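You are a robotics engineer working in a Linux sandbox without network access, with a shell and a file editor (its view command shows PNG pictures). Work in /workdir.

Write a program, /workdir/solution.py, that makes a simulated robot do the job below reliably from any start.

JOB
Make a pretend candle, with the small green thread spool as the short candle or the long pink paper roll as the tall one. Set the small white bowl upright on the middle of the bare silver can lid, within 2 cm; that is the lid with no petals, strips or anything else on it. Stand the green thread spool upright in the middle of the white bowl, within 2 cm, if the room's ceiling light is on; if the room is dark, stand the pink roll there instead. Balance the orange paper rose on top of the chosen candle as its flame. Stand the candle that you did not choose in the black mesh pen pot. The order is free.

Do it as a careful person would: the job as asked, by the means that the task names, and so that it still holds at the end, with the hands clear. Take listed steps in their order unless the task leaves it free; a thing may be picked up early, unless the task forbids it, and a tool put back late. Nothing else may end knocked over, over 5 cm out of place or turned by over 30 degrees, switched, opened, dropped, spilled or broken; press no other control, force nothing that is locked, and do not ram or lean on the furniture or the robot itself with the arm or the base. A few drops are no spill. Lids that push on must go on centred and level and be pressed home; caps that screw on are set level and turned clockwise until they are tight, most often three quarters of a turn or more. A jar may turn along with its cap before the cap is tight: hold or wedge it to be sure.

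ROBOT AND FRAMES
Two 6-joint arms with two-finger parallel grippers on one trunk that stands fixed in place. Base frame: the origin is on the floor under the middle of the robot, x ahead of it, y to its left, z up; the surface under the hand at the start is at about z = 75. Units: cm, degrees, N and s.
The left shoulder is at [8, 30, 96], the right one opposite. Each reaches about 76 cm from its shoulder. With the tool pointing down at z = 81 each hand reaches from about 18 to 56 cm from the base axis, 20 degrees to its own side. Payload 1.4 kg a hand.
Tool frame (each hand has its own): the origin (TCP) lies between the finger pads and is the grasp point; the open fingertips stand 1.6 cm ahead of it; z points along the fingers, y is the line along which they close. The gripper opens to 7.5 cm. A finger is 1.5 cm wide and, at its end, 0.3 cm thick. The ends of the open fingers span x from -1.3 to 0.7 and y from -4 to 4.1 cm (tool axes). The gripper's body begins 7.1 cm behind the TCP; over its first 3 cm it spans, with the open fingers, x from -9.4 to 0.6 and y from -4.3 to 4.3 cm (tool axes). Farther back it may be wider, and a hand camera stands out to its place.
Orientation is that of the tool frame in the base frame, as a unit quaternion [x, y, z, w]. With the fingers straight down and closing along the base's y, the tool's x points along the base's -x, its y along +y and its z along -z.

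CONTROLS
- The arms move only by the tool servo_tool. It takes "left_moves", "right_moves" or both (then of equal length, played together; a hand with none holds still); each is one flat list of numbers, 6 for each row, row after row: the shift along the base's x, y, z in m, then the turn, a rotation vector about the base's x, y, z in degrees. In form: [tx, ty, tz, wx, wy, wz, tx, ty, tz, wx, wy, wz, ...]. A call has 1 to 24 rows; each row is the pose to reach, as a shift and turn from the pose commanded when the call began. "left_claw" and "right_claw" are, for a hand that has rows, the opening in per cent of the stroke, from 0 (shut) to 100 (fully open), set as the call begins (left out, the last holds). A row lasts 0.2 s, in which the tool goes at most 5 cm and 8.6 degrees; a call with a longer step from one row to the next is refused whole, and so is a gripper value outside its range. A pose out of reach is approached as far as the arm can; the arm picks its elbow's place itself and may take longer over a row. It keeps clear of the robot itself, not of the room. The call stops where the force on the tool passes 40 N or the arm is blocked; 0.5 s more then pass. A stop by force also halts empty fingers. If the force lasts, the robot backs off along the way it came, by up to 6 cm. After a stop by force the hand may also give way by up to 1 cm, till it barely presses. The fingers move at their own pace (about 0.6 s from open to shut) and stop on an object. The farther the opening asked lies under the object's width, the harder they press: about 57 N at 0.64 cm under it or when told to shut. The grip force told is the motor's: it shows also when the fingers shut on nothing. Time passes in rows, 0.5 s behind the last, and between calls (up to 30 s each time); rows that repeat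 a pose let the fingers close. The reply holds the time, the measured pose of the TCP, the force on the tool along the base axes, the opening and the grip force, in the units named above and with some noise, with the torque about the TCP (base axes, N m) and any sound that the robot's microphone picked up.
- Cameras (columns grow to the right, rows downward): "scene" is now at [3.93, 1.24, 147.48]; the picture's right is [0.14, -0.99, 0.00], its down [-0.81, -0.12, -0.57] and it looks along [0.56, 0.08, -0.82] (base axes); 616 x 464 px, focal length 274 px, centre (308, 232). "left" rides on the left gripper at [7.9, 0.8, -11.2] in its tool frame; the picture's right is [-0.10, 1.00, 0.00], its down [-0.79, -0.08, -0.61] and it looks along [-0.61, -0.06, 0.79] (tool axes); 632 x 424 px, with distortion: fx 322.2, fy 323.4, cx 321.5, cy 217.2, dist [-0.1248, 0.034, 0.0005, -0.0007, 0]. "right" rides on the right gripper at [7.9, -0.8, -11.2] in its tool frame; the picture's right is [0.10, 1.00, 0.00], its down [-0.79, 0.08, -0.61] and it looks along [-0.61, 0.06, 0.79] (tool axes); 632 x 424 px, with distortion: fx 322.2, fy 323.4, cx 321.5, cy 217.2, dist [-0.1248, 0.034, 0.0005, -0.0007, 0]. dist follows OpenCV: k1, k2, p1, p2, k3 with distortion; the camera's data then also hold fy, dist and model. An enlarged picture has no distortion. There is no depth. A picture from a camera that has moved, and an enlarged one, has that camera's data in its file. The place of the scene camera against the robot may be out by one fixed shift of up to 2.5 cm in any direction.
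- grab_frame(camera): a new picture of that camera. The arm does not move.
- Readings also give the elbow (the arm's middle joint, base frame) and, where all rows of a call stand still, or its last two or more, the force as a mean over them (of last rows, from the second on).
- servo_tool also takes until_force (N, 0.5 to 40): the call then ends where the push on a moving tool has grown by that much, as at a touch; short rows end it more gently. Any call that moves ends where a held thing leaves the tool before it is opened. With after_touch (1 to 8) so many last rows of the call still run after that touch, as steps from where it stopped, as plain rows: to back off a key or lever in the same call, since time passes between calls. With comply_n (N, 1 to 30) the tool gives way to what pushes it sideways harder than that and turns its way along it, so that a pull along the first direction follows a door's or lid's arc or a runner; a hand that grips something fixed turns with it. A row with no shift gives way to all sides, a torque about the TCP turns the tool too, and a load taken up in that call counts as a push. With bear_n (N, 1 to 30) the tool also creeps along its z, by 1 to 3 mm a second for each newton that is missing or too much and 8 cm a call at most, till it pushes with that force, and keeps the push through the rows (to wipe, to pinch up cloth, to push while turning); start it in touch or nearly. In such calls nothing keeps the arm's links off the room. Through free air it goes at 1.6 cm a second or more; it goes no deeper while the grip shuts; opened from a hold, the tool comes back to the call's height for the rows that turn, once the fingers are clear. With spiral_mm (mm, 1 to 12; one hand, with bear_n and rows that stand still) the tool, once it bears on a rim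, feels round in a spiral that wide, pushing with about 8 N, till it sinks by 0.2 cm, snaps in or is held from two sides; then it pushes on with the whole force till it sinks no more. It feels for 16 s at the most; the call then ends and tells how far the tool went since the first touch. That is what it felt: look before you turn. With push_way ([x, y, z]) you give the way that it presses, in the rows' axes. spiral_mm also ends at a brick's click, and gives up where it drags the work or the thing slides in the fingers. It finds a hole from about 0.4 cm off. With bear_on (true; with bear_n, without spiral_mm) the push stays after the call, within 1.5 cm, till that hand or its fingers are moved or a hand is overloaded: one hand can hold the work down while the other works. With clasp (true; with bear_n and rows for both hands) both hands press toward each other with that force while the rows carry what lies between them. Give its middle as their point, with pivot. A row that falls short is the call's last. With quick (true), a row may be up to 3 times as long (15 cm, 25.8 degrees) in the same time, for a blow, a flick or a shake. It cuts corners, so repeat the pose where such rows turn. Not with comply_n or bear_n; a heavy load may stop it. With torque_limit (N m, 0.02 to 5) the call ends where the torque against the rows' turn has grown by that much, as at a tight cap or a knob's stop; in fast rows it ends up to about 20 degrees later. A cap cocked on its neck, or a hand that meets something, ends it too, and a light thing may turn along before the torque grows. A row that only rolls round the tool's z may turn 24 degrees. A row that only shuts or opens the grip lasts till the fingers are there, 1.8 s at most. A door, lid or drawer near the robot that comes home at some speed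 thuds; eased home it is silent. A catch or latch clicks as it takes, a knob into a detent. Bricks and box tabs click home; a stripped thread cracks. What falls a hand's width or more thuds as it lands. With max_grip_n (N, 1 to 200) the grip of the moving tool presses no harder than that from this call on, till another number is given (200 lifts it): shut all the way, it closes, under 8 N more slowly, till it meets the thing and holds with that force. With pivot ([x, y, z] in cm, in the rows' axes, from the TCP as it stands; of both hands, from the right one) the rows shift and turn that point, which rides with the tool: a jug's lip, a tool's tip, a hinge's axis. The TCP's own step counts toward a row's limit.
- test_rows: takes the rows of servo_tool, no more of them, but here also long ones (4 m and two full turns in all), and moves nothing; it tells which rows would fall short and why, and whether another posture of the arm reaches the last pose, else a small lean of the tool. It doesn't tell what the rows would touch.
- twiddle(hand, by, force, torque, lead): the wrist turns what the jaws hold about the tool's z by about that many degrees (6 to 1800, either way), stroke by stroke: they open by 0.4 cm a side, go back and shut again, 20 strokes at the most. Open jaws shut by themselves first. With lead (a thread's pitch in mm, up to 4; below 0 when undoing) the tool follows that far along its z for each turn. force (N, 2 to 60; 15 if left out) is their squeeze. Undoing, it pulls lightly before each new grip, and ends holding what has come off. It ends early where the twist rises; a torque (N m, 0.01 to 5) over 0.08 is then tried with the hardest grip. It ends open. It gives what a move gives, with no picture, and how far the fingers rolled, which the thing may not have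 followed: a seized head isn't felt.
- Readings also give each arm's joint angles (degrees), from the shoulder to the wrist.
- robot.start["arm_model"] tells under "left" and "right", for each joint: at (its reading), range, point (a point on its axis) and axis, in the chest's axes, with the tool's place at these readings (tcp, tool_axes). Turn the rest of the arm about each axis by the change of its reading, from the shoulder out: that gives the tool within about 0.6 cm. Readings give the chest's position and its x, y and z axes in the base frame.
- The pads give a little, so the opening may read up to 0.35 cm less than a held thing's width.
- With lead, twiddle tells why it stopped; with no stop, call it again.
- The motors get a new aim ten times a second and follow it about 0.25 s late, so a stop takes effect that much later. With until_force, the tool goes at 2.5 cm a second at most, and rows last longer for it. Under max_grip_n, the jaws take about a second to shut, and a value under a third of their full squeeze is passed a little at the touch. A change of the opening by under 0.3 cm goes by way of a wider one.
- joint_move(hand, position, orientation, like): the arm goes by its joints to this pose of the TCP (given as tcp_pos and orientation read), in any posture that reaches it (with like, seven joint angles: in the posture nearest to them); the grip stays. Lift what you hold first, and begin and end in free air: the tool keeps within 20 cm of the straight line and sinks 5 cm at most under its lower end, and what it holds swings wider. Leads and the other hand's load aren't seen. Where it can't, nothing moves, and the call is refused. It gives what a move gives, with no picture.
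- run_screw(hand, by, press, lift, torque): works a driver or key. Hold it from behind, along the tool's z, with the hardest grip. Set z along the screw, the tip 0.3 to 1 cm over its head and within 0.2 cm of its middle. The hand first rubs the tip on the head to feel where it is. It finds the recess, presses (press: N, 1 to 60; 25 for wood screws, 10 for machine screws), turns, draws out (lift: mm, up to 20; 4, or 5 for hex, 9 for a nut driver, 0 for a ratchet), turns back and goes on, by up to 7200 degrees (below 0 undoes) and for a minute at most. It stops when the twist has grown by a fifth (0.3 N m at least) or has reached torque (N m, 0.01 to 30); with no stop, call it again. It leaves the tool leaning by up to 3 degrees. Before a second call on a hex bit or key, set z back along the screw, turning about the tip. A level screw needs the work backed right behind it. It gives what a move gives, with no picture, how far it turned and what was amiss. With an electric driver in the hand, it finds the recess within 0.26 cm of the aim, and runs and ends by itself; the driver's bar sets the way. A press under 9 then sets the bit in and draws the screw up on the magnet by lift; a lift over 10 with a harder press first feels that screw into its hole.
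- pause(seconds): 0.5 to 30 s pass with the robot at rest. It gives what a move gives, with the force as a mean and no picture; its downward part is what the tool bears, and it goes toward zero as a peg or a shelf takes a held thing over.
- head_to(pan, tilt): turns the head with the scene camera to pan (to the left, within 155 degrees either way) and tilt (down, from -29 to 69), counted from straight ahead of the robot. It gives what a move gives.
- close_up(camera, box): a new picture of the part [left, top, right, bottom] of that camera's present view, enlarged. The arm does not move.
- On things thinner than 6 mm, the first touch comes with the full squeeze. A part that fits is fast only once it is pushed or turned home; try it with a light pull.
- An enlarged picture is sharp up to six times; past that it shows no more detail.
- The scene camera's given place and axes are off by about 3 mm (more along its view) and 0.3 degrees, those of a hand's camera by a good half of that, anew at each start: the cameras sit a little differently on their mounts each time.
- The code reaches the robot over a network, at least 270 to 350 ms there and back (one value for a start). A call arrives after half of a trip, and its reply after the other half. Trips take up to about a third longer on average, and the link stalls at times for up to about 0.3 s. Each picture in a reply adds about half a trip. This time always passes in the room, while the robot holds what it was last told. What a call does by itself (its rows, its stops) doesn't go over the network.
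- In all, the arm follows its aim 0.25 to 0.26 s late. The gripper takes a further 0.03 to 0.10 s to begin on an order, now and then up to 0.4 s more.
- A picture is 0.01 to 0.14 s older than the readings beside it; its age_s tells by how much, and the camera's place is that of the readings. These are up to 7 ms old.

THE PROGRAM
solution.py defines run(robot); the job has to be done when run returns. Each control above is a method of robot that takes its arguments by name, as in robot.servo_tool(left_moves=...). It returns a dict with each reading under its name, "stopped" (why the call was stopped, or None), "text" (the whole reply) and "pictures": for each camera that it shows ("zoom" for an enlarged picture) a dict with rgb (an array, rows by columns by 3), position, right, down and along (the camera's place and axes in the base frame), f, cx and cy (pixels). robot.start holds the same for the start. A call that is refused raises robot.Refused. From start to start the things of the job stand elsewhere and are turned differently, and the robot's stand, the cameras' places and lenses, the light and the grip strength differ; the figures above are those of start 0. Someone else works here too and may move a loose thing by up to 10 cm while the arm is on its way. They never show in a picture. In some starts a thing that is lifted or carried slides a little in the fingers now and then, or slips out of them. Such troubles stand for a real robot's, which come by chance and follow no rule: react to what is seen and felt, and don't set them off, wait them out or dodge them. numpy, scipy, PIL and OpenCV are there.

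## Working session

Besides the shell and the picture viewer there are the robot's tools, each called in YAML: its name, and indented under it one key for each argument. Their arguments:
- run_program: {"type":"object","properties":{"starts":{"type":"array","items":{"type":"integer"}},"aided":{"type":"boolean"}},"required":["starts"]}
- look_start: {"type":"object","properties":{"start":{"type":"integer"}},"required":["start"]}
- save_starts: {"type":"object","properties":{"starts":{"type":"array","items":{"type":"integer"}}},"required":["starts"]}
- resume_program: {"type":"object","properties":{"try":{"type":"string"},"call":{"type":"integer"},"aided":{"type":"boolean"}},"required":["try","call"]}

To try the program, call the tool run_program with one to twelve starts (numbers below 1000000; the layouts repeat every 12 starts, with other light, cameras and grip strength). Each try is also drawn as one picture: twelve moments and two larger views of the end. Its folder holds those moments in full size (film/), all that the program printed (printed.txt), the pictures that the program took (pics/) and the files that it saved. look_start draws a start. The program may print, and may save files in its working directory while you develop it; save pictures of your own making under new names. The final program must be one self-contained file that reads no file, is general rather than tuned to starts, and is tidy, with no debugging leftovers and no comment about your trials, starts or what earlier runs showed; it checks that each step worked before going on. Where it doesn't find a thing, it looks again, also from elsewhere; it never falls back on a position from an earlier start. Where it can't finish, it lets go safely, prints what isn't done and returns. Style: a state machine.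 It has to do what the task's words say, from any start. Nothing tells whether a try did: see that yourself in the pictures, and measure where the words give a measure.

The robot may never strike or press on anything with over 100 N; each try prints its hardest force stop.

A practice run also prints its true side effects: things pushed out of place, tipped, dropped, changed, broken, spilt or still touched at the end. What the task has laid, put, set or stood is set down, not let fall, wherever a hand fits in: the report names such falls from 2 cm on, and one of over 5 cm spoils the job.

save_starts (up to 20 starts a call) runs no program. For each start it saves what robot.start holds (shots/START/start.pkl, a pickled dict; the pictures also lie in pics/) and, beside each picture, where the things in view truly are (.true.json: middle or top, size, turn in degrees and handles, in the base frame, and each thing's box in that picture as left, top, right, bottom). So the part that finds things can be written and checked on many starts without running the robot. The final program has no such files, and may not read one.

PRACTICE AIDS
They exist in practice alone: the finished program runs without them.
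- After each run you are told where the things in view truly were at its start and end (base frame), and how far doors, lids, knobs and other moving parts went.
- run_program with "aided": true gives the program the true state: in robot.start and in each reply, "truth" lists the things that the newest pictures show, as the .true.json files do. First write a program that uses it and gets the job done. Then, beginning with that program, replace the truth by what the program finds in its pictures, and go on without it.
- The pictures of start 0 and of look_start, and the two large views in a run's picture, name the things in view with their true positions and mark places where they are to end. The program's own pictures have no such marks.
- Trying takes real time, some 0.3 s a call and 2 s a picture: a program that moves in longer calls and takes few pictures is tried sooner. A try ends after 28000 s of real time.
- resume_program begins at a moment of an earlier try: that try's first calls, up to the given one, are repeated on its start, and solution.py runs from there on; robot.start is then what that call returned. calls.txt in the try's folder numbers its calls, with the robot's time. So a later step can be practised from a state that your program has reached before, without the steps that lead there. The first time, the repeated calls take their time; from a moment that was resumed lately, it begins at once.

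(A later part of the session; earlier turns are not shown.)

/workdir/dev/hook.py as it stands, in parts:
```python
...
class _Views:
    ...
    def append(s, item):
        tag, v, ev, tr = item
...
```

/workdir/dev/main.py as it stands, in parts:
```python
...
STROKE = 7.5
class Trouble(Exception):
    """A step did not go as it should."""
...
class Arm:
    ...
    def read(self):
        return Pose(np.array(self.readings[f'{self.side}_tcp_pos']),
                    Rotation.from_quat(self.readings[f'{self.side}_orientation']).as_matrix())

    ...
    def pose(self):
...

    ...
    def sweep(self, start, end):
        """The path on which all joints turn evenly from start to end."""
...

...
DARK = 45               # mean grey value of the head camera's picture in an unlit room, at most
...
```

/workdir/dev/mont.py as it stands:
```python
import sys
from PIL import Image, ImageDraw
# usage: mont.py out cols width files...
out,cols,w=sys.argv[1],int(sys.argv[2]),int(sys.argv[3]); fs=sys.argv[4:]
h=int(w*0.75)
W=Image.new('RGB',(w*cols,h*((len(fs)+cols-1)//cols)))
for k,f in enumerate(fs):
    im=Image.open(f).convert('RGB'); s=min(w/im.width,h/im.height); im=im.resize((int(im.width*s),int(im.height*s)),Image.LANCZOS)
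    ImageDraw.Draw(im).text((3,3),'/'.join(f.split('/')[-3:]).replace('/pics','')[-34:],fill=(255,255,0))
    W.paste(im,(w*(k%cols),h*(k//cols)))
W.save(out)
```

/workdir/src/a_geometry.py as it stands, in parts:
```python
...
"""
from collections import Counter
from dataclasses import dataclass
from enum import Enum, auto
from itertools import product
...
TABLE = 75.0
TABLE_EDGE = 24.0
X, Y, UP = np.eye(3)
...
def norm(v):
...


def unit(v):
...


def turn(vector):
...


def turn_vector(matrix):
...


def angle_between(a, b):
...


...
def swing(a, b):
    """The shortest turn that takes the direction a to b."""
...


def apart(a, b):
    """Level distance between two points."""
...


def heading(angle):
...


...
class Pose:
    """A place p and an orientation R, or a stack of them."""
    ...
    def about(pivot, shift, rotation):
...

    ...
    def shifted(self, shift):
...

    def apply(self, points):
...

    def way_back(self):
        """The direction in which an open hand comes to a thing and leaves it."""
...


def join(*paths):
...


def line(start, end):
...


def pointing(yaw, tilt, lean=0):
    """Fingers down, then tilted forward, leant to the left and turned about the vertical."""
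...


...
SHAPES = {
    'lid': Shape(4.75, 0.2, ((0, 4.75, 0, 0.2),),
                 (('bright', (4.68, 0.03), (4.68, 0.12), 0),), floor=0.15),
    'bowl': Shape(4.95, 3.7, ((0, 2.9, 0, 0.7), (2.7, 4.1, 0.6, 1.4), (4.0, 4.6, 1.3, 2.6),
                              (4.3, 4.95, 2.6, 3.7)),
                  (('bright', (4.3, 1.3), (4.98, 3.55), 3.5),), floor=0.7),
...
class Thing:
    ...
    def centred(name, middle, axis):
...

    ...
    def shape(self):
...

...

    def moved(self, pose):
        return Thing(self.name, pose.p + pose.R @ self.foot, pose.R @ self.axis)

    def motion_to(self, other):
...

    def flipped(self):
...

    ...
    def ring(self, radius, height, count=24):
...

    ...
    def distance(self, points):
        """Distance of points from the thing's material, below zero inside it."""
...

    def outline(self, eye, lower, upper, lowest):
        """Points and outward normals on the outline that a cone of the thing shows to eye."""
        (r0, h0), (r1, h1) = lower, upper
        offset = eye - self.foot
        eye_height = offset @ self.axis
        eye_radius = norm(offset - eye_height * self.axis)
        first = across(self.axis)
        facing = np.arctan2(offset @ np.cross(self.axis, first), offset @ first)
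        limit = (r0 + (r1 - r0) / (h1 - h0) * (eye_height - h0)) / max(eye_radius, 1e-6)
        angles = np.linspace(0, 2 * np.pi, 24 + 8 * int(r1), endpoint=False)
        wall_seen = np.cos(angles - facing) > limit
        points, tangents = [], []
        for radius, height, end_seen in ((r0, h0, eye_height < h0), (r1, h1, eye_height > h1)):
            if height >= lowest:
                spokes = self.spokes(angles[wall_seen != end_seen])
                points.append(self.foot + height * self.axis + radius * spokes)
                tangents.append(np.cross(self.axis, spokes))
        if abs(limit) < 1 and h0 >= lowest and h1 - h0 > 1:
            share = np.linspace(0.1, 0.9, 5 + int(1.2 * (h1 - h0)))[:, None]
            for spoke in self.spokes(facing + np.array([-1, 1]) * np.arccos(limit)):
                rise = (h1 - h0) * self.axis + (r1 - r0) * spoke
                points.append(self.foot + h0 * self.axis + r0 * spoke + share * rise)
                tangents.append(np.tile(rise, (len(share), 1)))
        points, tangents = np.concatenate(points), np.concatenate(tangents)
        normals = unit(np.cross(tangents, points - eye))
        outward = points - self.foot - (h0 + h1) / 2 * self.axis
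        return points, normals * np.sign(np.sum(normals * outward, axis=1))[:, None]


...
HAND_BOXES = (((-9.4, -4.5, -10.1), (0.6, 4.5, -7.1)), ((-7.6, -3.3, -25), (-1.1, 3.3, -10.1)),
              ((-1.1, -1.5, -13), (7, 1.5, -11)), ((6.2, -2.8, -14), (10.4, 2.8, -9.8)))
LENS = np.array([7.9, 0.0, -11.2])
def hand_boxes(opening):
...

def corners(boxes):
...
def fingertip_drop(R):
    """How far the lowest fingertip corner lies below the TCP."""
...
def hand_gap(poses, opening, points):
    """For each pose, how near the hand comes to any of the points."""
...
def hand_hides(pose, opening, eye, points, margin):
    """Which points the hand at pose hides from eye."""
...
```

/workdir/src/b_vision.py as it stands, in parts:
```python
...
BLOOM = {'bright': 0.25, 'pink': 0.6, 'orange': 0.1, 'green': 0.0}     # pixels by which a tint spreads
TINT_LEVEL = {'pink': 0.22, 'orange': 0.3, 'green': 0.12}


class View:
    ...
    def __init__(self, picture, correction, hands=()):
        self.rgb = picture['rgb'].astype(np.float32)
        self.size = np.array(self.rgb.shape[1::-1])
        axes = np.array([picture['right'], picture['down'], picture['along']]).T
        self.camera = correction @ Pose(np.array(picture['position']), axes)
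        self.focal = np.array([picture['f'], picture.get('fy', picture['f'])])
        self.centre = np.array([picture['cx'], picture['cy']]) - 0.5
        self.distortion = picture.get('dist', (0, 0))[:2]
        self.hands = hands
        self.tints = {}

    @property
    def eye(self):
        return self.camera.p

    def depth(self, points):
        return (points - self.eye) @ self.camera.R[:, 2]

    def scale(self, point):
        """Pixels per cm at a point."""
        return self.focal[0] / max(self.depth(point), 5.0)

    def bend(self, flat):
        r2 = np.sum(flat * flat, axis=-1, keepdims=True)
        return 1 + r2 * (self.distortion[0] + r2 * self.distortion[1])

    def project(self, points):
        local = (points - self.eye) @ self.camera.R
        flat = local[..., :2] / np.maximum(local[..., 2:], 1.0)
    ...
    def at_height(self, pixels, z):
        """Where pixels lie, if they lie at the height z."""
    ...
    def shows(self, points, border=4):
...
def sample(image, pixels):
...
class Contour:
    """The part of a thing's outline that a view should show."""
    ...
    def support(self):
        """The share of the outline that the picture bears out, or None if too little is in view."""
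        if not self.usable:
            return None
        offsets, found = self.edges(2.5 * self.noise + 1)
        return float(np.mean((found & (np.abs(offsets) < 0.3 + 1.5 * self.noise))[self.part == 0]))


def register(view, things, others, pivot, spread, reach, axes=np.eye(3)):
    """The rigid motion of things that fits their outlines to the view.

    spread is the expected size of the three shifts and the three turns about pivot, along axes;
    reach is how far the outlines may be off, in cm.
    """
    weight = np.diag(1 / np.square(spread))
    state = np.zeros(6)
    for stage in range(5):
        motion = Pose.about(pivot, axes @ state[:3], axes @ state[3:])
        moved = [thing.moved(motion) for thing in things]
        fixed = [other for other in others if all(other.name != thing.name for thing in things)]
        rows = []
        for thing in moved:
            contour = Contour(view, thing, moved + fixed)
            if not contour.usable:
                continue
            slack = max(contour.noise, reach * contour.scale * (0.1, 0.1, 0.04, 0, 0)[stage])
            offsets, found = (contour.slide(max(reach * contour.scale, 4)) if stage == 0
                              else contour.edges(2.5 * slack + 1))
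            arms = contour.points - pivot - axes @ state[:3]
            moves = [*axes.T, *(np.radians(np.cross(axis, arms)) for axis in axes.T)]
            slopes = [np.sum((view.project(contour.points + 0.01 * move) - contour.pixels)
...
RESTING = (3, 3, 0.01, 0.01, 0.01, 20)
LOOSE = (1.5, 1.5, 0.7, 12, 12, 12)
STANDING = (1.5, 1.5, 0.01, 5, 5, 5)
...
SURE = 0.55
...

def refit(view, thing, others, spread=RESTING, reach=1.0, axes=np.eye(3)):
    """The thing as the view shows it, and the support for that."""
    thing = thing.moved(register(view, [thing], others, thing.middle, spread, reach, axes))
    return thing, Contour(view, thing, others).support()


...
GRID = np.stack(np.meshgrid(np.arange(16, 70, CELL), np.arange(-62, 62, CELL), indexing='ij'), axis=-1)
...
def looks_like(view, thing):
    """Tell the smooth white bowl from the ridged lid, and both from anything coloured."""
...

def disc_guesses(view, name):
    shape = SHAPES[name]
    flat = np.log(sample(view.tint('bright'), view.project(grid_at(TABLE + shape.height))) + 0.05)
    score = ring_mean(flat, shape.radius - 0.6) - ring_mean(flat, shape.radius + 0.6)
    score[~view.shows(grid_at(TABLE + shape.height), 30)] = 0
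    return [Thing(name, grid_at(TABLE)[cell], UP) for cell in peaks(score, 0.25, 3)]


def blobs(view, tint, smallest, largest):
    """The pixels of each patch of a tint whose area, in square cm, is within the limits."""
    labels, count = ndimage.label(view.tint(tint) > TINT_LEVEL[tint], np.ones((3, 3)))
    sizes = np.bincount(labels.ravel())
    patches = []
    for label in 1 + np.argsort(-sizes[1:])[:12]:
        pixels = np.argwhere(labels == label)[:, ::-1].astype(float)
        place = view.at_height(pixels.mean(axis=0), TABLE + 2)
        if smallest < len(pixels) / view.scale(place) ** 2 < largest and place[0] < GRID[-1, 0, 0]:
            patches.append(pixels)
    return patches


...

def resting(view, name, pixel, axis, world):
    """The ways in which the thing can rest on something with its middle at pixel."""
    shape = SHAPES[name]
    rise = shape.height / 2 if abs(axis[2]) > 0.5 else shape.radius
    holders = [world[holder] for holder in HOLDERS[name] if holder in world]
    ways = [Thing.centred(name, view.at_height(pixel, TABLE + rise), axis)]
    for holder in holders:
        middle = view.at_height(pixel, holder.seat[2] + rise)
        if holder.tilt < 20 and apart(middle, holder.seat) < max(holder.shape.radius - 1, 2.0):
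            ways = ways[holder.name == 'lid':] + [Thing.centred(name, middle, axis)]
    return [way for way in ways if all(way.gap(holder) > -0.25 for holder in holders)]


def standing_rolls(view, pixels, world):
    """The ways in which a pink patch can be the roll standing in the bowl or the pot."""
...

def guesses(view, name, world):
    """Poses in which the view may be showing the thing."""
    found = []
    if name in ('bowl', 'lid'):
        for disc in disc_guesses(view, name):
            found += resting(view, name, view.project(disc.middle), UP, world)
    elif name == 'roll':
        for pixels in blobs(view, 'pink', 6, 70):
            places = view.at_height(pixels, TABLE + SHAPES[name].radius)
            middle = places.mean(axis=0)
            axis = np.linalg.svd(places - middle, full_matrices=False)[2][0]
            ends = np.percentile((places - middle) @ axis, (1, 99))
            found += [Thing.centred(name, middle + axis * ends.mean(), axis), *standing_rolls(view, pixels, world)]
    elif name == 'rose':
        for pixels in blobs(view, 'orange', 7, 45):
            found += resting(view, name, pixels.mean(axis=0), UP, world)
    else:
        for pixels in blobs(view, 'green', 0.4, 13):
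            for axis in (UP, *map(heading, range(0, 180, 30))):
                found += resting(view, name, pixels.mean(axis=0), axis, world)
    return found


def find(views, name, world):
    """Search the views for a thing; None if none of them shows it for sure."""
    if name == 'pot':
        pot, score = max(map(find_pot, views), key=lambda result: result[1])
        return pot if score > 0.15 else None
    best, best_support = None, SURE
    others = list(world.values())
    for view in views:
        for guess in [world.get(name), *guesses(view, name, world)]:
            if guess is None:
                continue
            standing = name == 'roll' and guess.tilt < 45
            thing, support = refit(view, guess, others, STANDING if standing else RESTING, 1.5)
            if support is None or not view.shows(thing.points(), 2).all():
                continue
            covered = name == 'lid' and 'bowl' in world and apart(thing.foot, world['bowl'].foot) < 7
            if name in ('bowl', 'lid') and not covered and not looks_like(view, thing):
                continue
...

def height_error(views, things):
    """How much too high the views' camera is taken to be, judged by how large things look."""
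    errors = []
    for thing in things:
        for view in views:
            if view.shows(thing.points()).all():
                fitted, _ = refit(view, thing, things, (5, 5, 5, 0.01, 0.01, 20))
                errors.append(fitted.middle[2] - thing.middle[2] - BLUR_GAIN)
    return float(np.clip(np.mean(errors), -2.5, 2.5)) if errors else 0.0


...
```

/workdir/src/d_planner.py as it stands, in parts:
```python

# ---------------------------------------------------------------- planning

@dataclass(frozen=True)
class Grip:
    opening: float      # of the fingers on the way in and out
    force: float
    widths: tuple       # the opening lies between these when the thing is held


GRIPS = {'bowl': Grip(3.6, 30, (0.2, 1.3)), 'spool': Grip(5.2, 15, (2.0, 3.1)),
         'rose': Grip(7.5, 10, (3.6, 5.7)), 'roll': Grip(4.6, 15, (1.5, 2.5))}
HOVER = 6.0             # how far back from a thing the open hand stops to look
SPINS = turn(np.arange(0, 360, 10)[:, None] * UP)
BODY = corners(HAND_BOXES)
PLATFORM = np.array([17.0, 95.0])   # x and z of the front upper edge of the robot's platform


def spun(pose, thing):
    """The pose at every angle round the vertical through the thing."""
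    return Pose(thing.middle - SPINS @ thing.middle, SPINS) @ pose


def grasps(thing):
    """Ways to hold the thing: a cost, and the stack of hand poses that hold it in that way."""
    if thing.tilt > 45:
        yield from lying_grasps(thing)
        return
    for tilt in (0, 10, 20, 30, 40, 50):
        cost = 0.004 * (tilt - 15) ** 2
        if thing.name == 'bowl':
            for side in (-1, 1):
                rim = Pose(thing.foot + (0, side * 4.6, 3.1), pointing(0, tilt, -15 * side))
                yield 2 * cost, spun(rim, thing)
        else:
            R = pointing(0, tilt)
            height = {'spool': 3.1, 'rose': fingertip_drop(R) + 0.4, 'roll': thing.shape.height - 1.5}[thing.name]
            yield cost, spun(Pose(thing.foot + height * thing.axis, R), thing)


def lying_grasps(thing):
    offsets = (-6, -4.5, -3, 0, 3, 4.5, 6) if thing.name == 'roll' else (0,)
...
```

```bash
cd /workdir; cp -r src src_v1; python3 - <<'E'
def sub(p, pairs):
    s=open(p).read()
    for a,b in pairs:
        assert s.count(a)==1,(p,a,s.count(a))
        s=s.replace(a,b)
    open(p,'w').write(s)

sub('src/a_geometry.py',[
('''from collections import Counter
''','''from collections import Counter
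from contextlib import suppress
'''),
('''    def moved(self, pose):
''','''    @property
    def bottom(self):
        return self.points()[:, 2].min()

    @property
    def lying(self):
        return self.name in ('spool', 'roll') and self.tilt > 45

    def moved(self, pose):
'''),
('''    def outline(self, eye, lower, upper, lowest):
''','''    def rests_on(self, other):
        return self.bottom > other.bottom + 0.3 and self.gap(other) < 0.6

    def outline(self, eye, lower, upper, lowest):
'''),
])

s=open('src/b_vision.py').read()
tail=s[s.index("def height_error("):]
s=s[:s.index("def blobs(view")]+'''PATCHES = {'roll': ('pink', 0.22, 6, 70), 'rose': ('orange', 0.3, 7, 45), 'spool': ('green', 0.12, 0.4, 13)}


def patches(view, name):
    """The pixels of each patch that has the thing's colour and about its size."""
    if name not in PATCHES:
        return [view.project(disc.points()) for disc in discs(view, name)]
    tint, level, smallest, largest = PATCHES[name]
    labels, _ = ndimage.label(view.tint(tint) > level, np.ones((3, 3)))
    sizes = np.bincount(labels.ravel())
    found = []
    for label in 1 + np.argsort(-sizes[1:])[:12]:
        pixels = np.argwhere(labels == label)[:, ::-1].astype(float)
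        place = view.at_height(pixels.mean(axis=0), TABLE + 2)
        if smallest < len(pixels) / view.scale(place) ** 2 < largest and place[0] < GRID[-1, 0, 0]:
            found.append(pixels)
    return found


def ends(points):
    """The two ends of a long, thin cloud of points."""
    middle = points.mean(axis=0)
    axis = np.linalg.svd(points - middle, full_matrices=False)[2][0]
    return middle + np.outer(np.percentile((points - middle) @ axis, (1, 99)), axis)


def roll_between(a, b):
    return Thing.centred('roll', (a + b) / 2, unit(b - a) * (1 if b[2] >= a[2] else -1))


HOLDERS = {'lid': (), 'bowl': ('lid',), 'spool': ('lid', 'bowl', 'pot'),
           'roll': ('bowl', 'pot'), 'rose': ('lid', 'bowl', 'spool', 'roll')}


'''+s[s.index("def resting(view"):s.index("def guesses(view")]+'''def guesses(view, name, world):
    """The level or upright poses in which the view may be showing the thing."""
    if name in ('bowl', 'lid'):
        for disc in discs(view, name):
            yield from resting(view, name, view.project(disc.middle), UP, world)
        return
    for pixels in patches(view, name):
        if name == 'roll':
            yield roll_between(*ends(view.at_height(pixels, TABLE + SHAPES[name].radius)))
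            yield from standing_rolls(view, pixels, world)
        else:
            for axis in (UP, *map(heading, range(0, 180, 30))) if name == 'spool' else (UP,):
                yield from resting(view, name, pixels.mean(axis=0), axis, world)


def slanting_guesses(head, hand, name):
    """The poses in which two views may be showing a thing that leans on another."""
    heights = TABLE + np.arange(1, 12, 0.25)
    for pixels in patches(head, name):
        if name == 'roll':
            rays = [[head.at_height(end, z) for z in heights[::2]] for end in ends(pixels)]
            yield roll_between(*max(product(*rays), key=lambda pair: (
                sample(hand.tint('pink'), hand.project(np.linspace(*pair))).mean()
                - 0.05 * abs(norm(pair[0] - pair[1]) - SHAPES[name].height))))
            continue
        ray = np.array([head.at_height(pixels.mean(axis=0), z) for z in heights])
        for other in patches(hand, name):
            misses = norm(hand.project(ray) - other.mean(axis=0)) / hand.scale(ray[0])
            if misses.min() < 2:
                for tilt, yaw in product((25, 60), range(0, 360, 45)):
                    yield Thing.centred(name, ray[misses.argmin()], turn(heading(yaw) * tilt) @ UP)


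def settle(views, guess, others):
    """Fit a guess to the views, keeping it on what it rests on."""
    standing = guess.name == 'roll' and not guess.lying
    return refit(views, guess, others, STANDING if standing else RESTING, 1.5)


def find(views, name, world):
    """Search the views one by one for a thing; None if none of them shows it for sure."""
    if name == 'pot':
        pot, score = max(map(find_pot, views), key=lambda result: result[1])
        return pot if score > 0.15 else None
    best, best_share = None, SURE
    others = list(world.values())
    for view in views:
        for guess in [*(other for other in others if other.name == name), *guesses(view, name, world)]:
            thing, share = settle([view], guess, others)
            if share is None or share <= best_share or not view.shows(thing.points(), 2).all():
                continue
            covered = name == 'lid' and 'bowl' in world and apart(thing.foot, world['bowl'].foot) < 7
            if name in PATCHES or covered or looks_like(view, thing):
                best, best_share = thing, share
    return best


def triangulate(head, hand, name, world):
    """Find a thing in whatever pose it has, from two views taken from different sides."""
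    others = list(world.values())
    best, best_score = None, SURE
    level = [(*settle([head, hand], guess, others), 0.12) for guess in guesses(head, name, world)]
    slanting = [(*refit([head, hand], guess, others, LOOSE, 1.0), 0) for guess in slanting_guesses(head, hand, name)]
    for thing, share, bonus in level + slanting:
        possible = thing.bottom > TABLE - 1 and all(thing.gap(other) > -0.8 for other in others)
        if share is not None and share + bonus > best_score and possible:
            best, best_score = thing, share + bonus
    return best


'''+tail
open('src/b_vision.py','w').write(s)
sub('src/b_vision.py',[
("TINT_LEVEL = {'pink': 0.22, 'orange': 0.3, 'green': 0.12}\n","DARK = 45       # mean grey value of a picture of an unlit room, at most\n"),
("        self.rgb = picture['rgb'].astype(np.float32)\n","        self.rgb = picture['rgb'].astype(np.float32)\n        self.rgb *= max(1, DARK / (self.rgb.mean() + 1))\n"),
('''        """The share of the outline that the picture bears out, or None if too little is in view."""
        if not self.usable:
            return None
''',''),
('''def register(view, things, others, pivot, spread, reach, axes=np.eye(3)):
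    """The rigid motion of things that fits their outlines to the view.
''','''def support(views, thing, others):
    """The share of the thing's outline that the views bear out, or None if too little is in view."""
    contours = [Contour(view, thing, others) for view in views]
    shares = [contour.support() for contour in contours if contour.usable]
    return float(np.mean(shares)) if shares else None


def register(views, things, others, pivot, spread, reach, axes=np.eye(3)):
    """The rigid motion of things that fits their outlines to the views.
'''),
("        return float(np.mean((found & (np.abs(offsets) < 0.3 + 1.5 * self.noise))[self.part == 0]))","        return np.mean((found & (np.abs(offsets) < 0.3 + 1.5 * self.noise))[self.part == 0])"),
("        for thing in moved:\n            contour","        for view, thing in product(views, moved):\n            contour"),
('''def refit(view, thing, others, spread=RESTING, reach=1.0, axes=np.eye(3)):
    """The thing as the view shows it, and the support for that."""
    thing = thing.moved(register(view, [thing], others, thing.middle, spread, reach, axes))
    return thing, Contour(view, thing, others).support()
''','''def refit(views, thing, others, spread=RESTING, reach=1.0, axes=np.eye(3)):
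    """The thing as the views show it, and the support for that."""
    thing = thing.moved(register(views, [thing], others, thing.middle, spread, reach, axes))
    return thing, support(views, thing, others)
'''),
("def disc_guesses(view, name):\n","def discs(view, name):\n    \"\"\"The bright discs of the size of the bowl or the lid, as such things standing on the table.\"\"\"\n"),
("fitted, _ = refit(view, thing,","fitted, _ = refit([view], thing,"),
("PATCHES = {'roll'","# Tint, its least strength, and the smallest and largest area in square cm.\nPATCHES = {'roll'"),
])

open('src/d_planner.py','w').write('''

# ---------------------------------------------------------------- planning

@dataclass(frozen=True)
class Grip:
    opening: float      # of the fingers on the way in and out
    force: float
    widths: tuple       # the opening lies between these when the thing is held


GRIPS = {'bowl': Grip(3.6, 30, (0.2, 1.3)), 'spool': Grip(5.2, 15, (2.0, 3.1)),
         'rose': Grip(7.5, 10, (3.6, 5.7)), 'roll': Grip(4.6, 15, (1.5, 2.5))}
HOVER = 6.0             # how far back from a thing the open hand stops to look
STEEPEST = 50           # tilt of the fingers at which the hand camera comes down to their level
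BODY = corners(HAND_BOXES)
PLATFORM = np.array([17.0, 95.0])   # x and z of the front upper edge of the robot's platform


def spun(pose, thing):
    """The pose at every angle round the thing's axis."""
    spins = turn(np.arange(0, 360, 10)[:, None] * thing.axis)
    return Pose(thing.middle - spins @ thing.middle, spins) @ pose


def grasps(thing, rise):
    """Ways to hold the thing: a cost, and the stack of hand poses that hold it in that way."""
    if thing.lying:
        yield from lying_grasps(thing)
        return
    frame = Pose(thing.foot + rise * thing.axis, swing(UP, thing.axis))
    for tilt in range(0, STEEPEST + 1, 10):
        cost = 0.004 * (tilt - 15) ** 2
        if thing.name == 'bowl':
            for side in (-1, 1):
                rim = Pose(np.array([0, side * 4.6, 3.1]), pointing(0, tilt, -15 * side))
                yield 2 * cost, spun(frame @ rim, thing)
        else:
            R = pointing(0, tilt)
            height = {'spool': 3.1, 'rose': fingertip_drop(R) + 0.4, 'roll': thing.shape.height - 1.5}[thing.name]
            yield cost, spun(frame @ Pose(height * UP, R), thing)


def lying_grasps(thing):
    offsets = (-6, -4.5, -3, 0, 3, 4.5, 6) if thing.name == 'roll' else (0,)
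    yaw = np.degrees(np.arctan2(thing.axis[1], thing.axis[0]))
    for way, offset, tilt in product((0, 180), offsets, (-30, -20, -10, 0, 15, 30, 45)):
        R = pointing(yaw + way, tilt)
        contact = thing.middle + offset * thing.axis
        rise = fingertip_drop(R) + 0.3 - thing.shape.radius
        yield 0.002 * tilt ** 2, Pose(contact + rise * UP, R)[None]


def delivering(pose, thing, goal):
    """The hand pose that brings a thing held from pose to goal.

    Where the hand would have to lie too flat, the spool is set on its edge to rock onto its foot.
    """
    place = thing.motion_to(goal) @ pose
    excess = min(angle_between(place.R[:, 2], -UP) - STEEPEST, 12)
    if thing.name == 'spool' and not goal.lying and excess > 0:
        hinge = unit(np.cross(place.R[:, 2], -UP))
        place = Pose.about(goal.foot, UP * thing.shape.radius * np.radians(excess), hinge * excess) @ place
    return place


def headroom(thing, others):
    """How far the thing must rise to be well clear of what it stands in."""
    rims = [other.foot[2] + other.shape.height for other in others
            if other.name in ('bowl', 'pot') and apart(other.foot, thing.middle) < other.shape.radius + 1]
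    return 3.5 + max([0, *(rim - thing.bottom for rim in rims)])


@dataclass
class Plan:
    arm: Arm
    thing: Thing        # as it rests now
    goal: Thing         # as it is to rest
    pick: Pose
    opening: float
    holder: str = None  # what the goal is on or in; None for the bare table


class Planner:
    """Chooses hand poses and paths that the arms reach without touching anything."""

    def __init__(self, arms, things, view, clutter):
        self.arms, self.things, self.view, self.clutter = arms, things, view, clutter

    def others(self, name):
        return [thing for thing in self.things if thing.name != name]

    def gap(self, poses, opening, others):
        """For each pose, how near the hand comes to the things, the table and the platform."""
        body = poses.apply(BODY)
        fingers = poses.apply(corners(hand_boxes(opening)))[..., 2].min(axis=1)
        gaps = [body[..., 2].min(axis=1) - TABLE - 0.5, (body[..., ::2] - PLATFORM).max(axis=2).min(axis=1),
                np.where(fingers > TABLE - 0.4, np.inf, 0)]
        near = [thing.points() for thing in others if apart(thing.middle, poses.p).min() < 32]
        if near:
            gaps.append(hand_gap(poses, opening, np.concatenate(near)))
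        return np.min(gaps, axis=0)

    def exposure(self, poses):
        """For each pose, how much of the hand is low down where the head camera saw clutter."""
        points = poses.apply(np.vstack([BODY, np.zeros((8, 3))]))
        low = np.clip((TABLE + 18 - points[..., 2]) / 18, 0, 1)
        return np.mean(low * sample(self.clutter, self.view.project(points)), axis=1)

    def hidden_pot(self, pose, goal):
        """The share of the pot that the hand hides from the head camera while it waits over it."""
        for pot in self.things:
            if pot.name == 'pot' and apart(pot.foot, goal.foot) < 2:
                rings = np.vstack([pot.ring(pot.shape.radius, height, 8) for height in (0, pot.shape.height)])
                waiting = pose.shifted(headroom(goal, [pot]) * UP)
                return hand_hides(waiting, 2, self.view.eye, rings, 1.5).mean()
        return 0.0

    def rate(self, arm, poses, thing, opening):
        """The cost of taking or leaving the thing at each pose; infinite where it cannot be done."""
        others = self.others(thing.name)
        stages = [poses, poses.shifted(HOVER * poses.way_back()), poses.shifted(headroom(thing, others) * UP)]
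        bends = [arm.bends(stage) for stage in stages]
        margin = np.min([arm.kinematics.margin(stage) for stage in bends], axis=0)
        costs = np.full(len(margin), np.inf)
        reached = margin > 3
        if reached.any():
            gap = np.min([self.gap(stage[reached], opening, others) for stage in stages[:2]], axis=0)
            costs[reached] = (np.where(gap > 0.25, 3 * np.maximum(3 - gap, 0) ** 2, np.inf)
                              + 0.04 * np.maximum(18 - margin[reached], 0) ** 2
                              + 0.0003 * np.sum(bends[0][reached, 4:] ** 2, axis=1)
                              + 0.01 * angle_between(poses.R[reached, :, 1], UP).__sub__(90) ** 2
                              + 40 * self.exposure(poses[reached]))
        return costs

    def placing(self, arm, pose, thing, goal):
        """The cost, the hand pose and the thing's lower end for bringing it to goal, held from pose."""
        best = np.inf, None, thing
        for way in (thing, thing.flipped()) if thing.lying else (thing,):
            poses = spun(delivering(pose, way, goal), goal)
            costs = self.rate(arm, poses, goal, GRIPS[thing.name].opening)
            costs += 0.01 * norm(turn_vector(poses.R @ pose.R.T))
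            for index in np.flatnonzero(costs < best[0]):
                costs[index] += 12 * self.hidden_pot(poses[index], goal)
            if costs.min() < best[0]:
                best = costs.min(), poses[costs.argmin()], way
        return best

    def transfer(self, thing, goal):
        """The best plan for bringing a thing to goal, or None. A thing in the bowl is held higher and closer."""
        in_bowl = any(other.name == 'bowl' and thing.rests_on(other) for other in self.things)
        opening = GRIPS[thing.name].opening - 1.0 * in_bowl
        picks = []
        for arm, (cost, poses) in product(self.arms, list(grasps(thing, 0.5 * in_bowl))):
            costs = cost + self.rate(arm, poses, thing, opening)
            picks.append((costs.min(), arm, poses[costs.argmin()]))
        best, best_cost = None, np.inf
        for cost, arm, pick in sorted(picks, key=lambda item: item[0]):
            if cost >= best_cost:
                break
            cost += self.placing(arm, pick, thing, goal)[0]
            if cost < best_cost:
                best, best_cost = Plan(arm, thing, goal, pick, opening), cost
        return best

    def free_spots(self, thing):
        """Poses for the thing on bare table with room round them, the nearest first."""
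        laid = thing.lying or thing.name == 'roll'
        axes = [heading(yaw) for yaw in range(0, 180, 30)] if laid else [UP]
        rise = thing.shape.radius if laid else thing.shape.height / 2
        middles = np.array(list(product(range(32, 53, 5), range(-30, 31, 5), [TABLE + rise])))
        for middle, axis in product(middles[np.argsort(apart(middles, thing.middle))], axes):
            spot = Thing.centred(thing.name, middle, axis)
            points = spot.points()
            if (all(other.distance(points).min() > 3.5 for other in self.others(thing.name))
                    and points[:, 0].min() > TABLE_EDGE + 4
                    and sample(self.clutter, self.view.project(points)).max() < 0.2):
                yield spot

    def set_aside(self, thing, goal=None):
        """A plan that takes the thing to a free spot from which it can go on to goal, or None."""
        for spot in self.free_spots(thing):
            plan = self.transfer(thing, spot)
            if plan and (goal is None or self.transfer(spot, goal)):
                return plan
        return None

    def topmost(self, thing):
        load = [other for other in self.things if other.name in GRIPS and other.rests_on(thing)]
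        return self.topmost(load[0]) if load else thing

    def step(self, thing, holder):
        """The next transfer on the thing's way onto its holder, or None."""
        goal = Thing(thing.name, holder.seat, UP)
        intruders = [other for other in self.others(thing.name) if other.name in GRIPS
                     and other is not holder and other.gap(goal) < 0.3]
        first = self.topmost(intruders[0] if intruders else thing)
        if first is not thing or thing.name == 'rose' and thing.tilt > 10:
            return self.set_aside(first)
        too_deep = holder.name == 'pot' and thing.shape.height < holder.shape.height
        for rise in np.arange(0, 5, 0.5) if too_deep else (0,):
            plan = self.transfer(thing, Thing(thing.name, goal.foot + rise * UP, UP))
            if plan:
                plan.holder = holder.name
                return plan
        return self.set_aside(thing, goal)

    def lookout(self, thing):
        """An arm and a pose for it from which its camera sees the thing from another side than the head does."""
        poses = spun(Pose(thing.middle + 10 * UP, pointing(0, 15)), thing)
        sights = unit(thing.middle - poses.apply(LENS[None])[:, 0])
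        gain = 0.5 * np.minimum(angle_between(sights, unit(thing.middle - self.view.eye)), 40)
        costs = np.array([self.rate(arm, poses, thing, STROKE) - gain for arm in self.arms])
        if np.isinf(costs.min()):
            raise Trouble(f'no hand gets near the {thing.name}')
        side, index = np.unravel_index(costs.argmin(), costs.shape)
        return self.arms[side], poses[index]

    def route(self, arm, goal):
        """Paths up, across and down that take the hand to goal, no higher than it needs to be."""
        others = self.others(arm.hold and arm.hold.name)

        def gaps(poses):
            result = self.gap(poses, arm.opening, others)
            if arm.hold:
                load = poses.apply(arm.hold.points())
                distances = [load[..., 2] - TABLE, *(thing.distance(load) for thing in others)]
                result = np.minimum(result, np.min(distances, axis=(0, 2)))
            return result

        best, best_cost = None, np.inf
        for rise, fall in sorted(product((0, 3, 6, 10, 15, 21), repeat=2), key=sum):
            if rise + fall >= best_cost:
                break
            start, end = arm.pose.shifted(rise * UP), goal.shifted(fall * UP)
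            if arm.kinematics.margin(arm.bends(join(start[None], end[None]))).min() < -2 and rise + fall:
                continue
            legs = [line(arm.pose, start), arm.sweep(start, end), line(end, goal)]
            path = join(*legs)
            from_ends = np.minimum(norm(path.p - arm.pose.p), norm(path.p - goal.p))
            gap = gaps(path)
            short = np.max(np.minimum(3.0, min(gap[0], gap[-1]) + 0.3 * from_ends) - gap)
            cost = rise + fall + 30 * short + 60 * self.exposure(legs[1]).mean()
            if not arm.hold:
                cost += 3 * max(TABLE + SHAPES['pot'].height + 3 - legs[1].p[:, 2].min(), 0)
            if cost < best_cost and gap.min() > min(0.3, gap[0] - 0.1):
                best, best_cost = [leg for leg, size in zip(legs, (rise, 1, fall)) if size], cost
        if best is None:
            raise Trouble(f'the {arm.side} hand has no free way')
        return best
'''.replace("0.01 * angle_between(poses.R[reached, :, 1], UP).__sub__(90) ** 2","30 * poses.R[reached, 2, 1] ** 2"))
E
grep -h -o "'[a-z]*': [0-9.]*} ('hold'" runs/01[0-3]*/dev.txt | sort -k2 -n | uniq -c | head -14
```

```text
      2 'spool': 0.38} ('hold'
      1 'spool': 0.44} ('hold'
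      1 'bowl': 0.76} ('hold'
      1 'roll': 0.82} ('hold'
      1 'bowl': 0.85} ('hold'
      2 'spool': 0.88} ('hold'
      2 'spool': 0.89} ('hold'
      2 'bowl': 0.9} ('hold'
      1 'spool': 0.9} ('hold'
      1 'rose': 0.92} ('hold'
      2 'spool': 0.92} ('hold'
      1 'spool': 0.93} ('hold'
      3 'rose': 0.94} ('hold'
      4 'bowl': 0.95} ('hold'
```

```bash
cd /workdir; grep -E "'spool': 0.(38|44)\} \('hold'" runs/01[0-3]*/dev.txt | cut -c1-300
```

```text
runs/013_start13/dev.txt:  look 14 err [-0.93 -0.21 -0.53] [-1.1  1.3  1.3] {'lid': 0.94, 'bowl': 1.0, 'spool': 0.38} ('hold', array([ 0.3 , -0.02,  0.73]), array([-0.5 , -0.  , -0.87]), 'spool[-1.24 -0.19  0.05]t0/0')
runs/013_start13/dev.txt:  look 15 err [-1.07  0.07 -0.63] [-0.8  1.4  1.5] {'rose': 1.0, 'bowl': 1.0, 'spool': 0.44} ('hold', array([ 0.3 , -0.02,  0.73]), array([-0.5 , -0.  , -0.87]), 'spool[-1.43 -0.17  0.04]t0/1')
runs/013_start15/dev.txt:  look 14 err [ 0.56 -0.62 -0.13] [0.5 1.5 0.9] {'roll': 1.0, 'bowl': 1.0, 'spool': 0.38} ('hold', array([0.31, 0.14, 0.72]), array([-0.5 , -0.  , -0.87]), 'spool[ 0.63 -0.38  0.05]t0/0')
```

```bash
cd /workdir; python3 dev/mont.py /tmp/m.png 2 632 runs/013_start13/v13_look.jpg runs/013_start13/v14_look.jpg runs/013_start13/v15_look.jpg runs/013_start15/v14_look.jpg
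```

```text
(no output)
```

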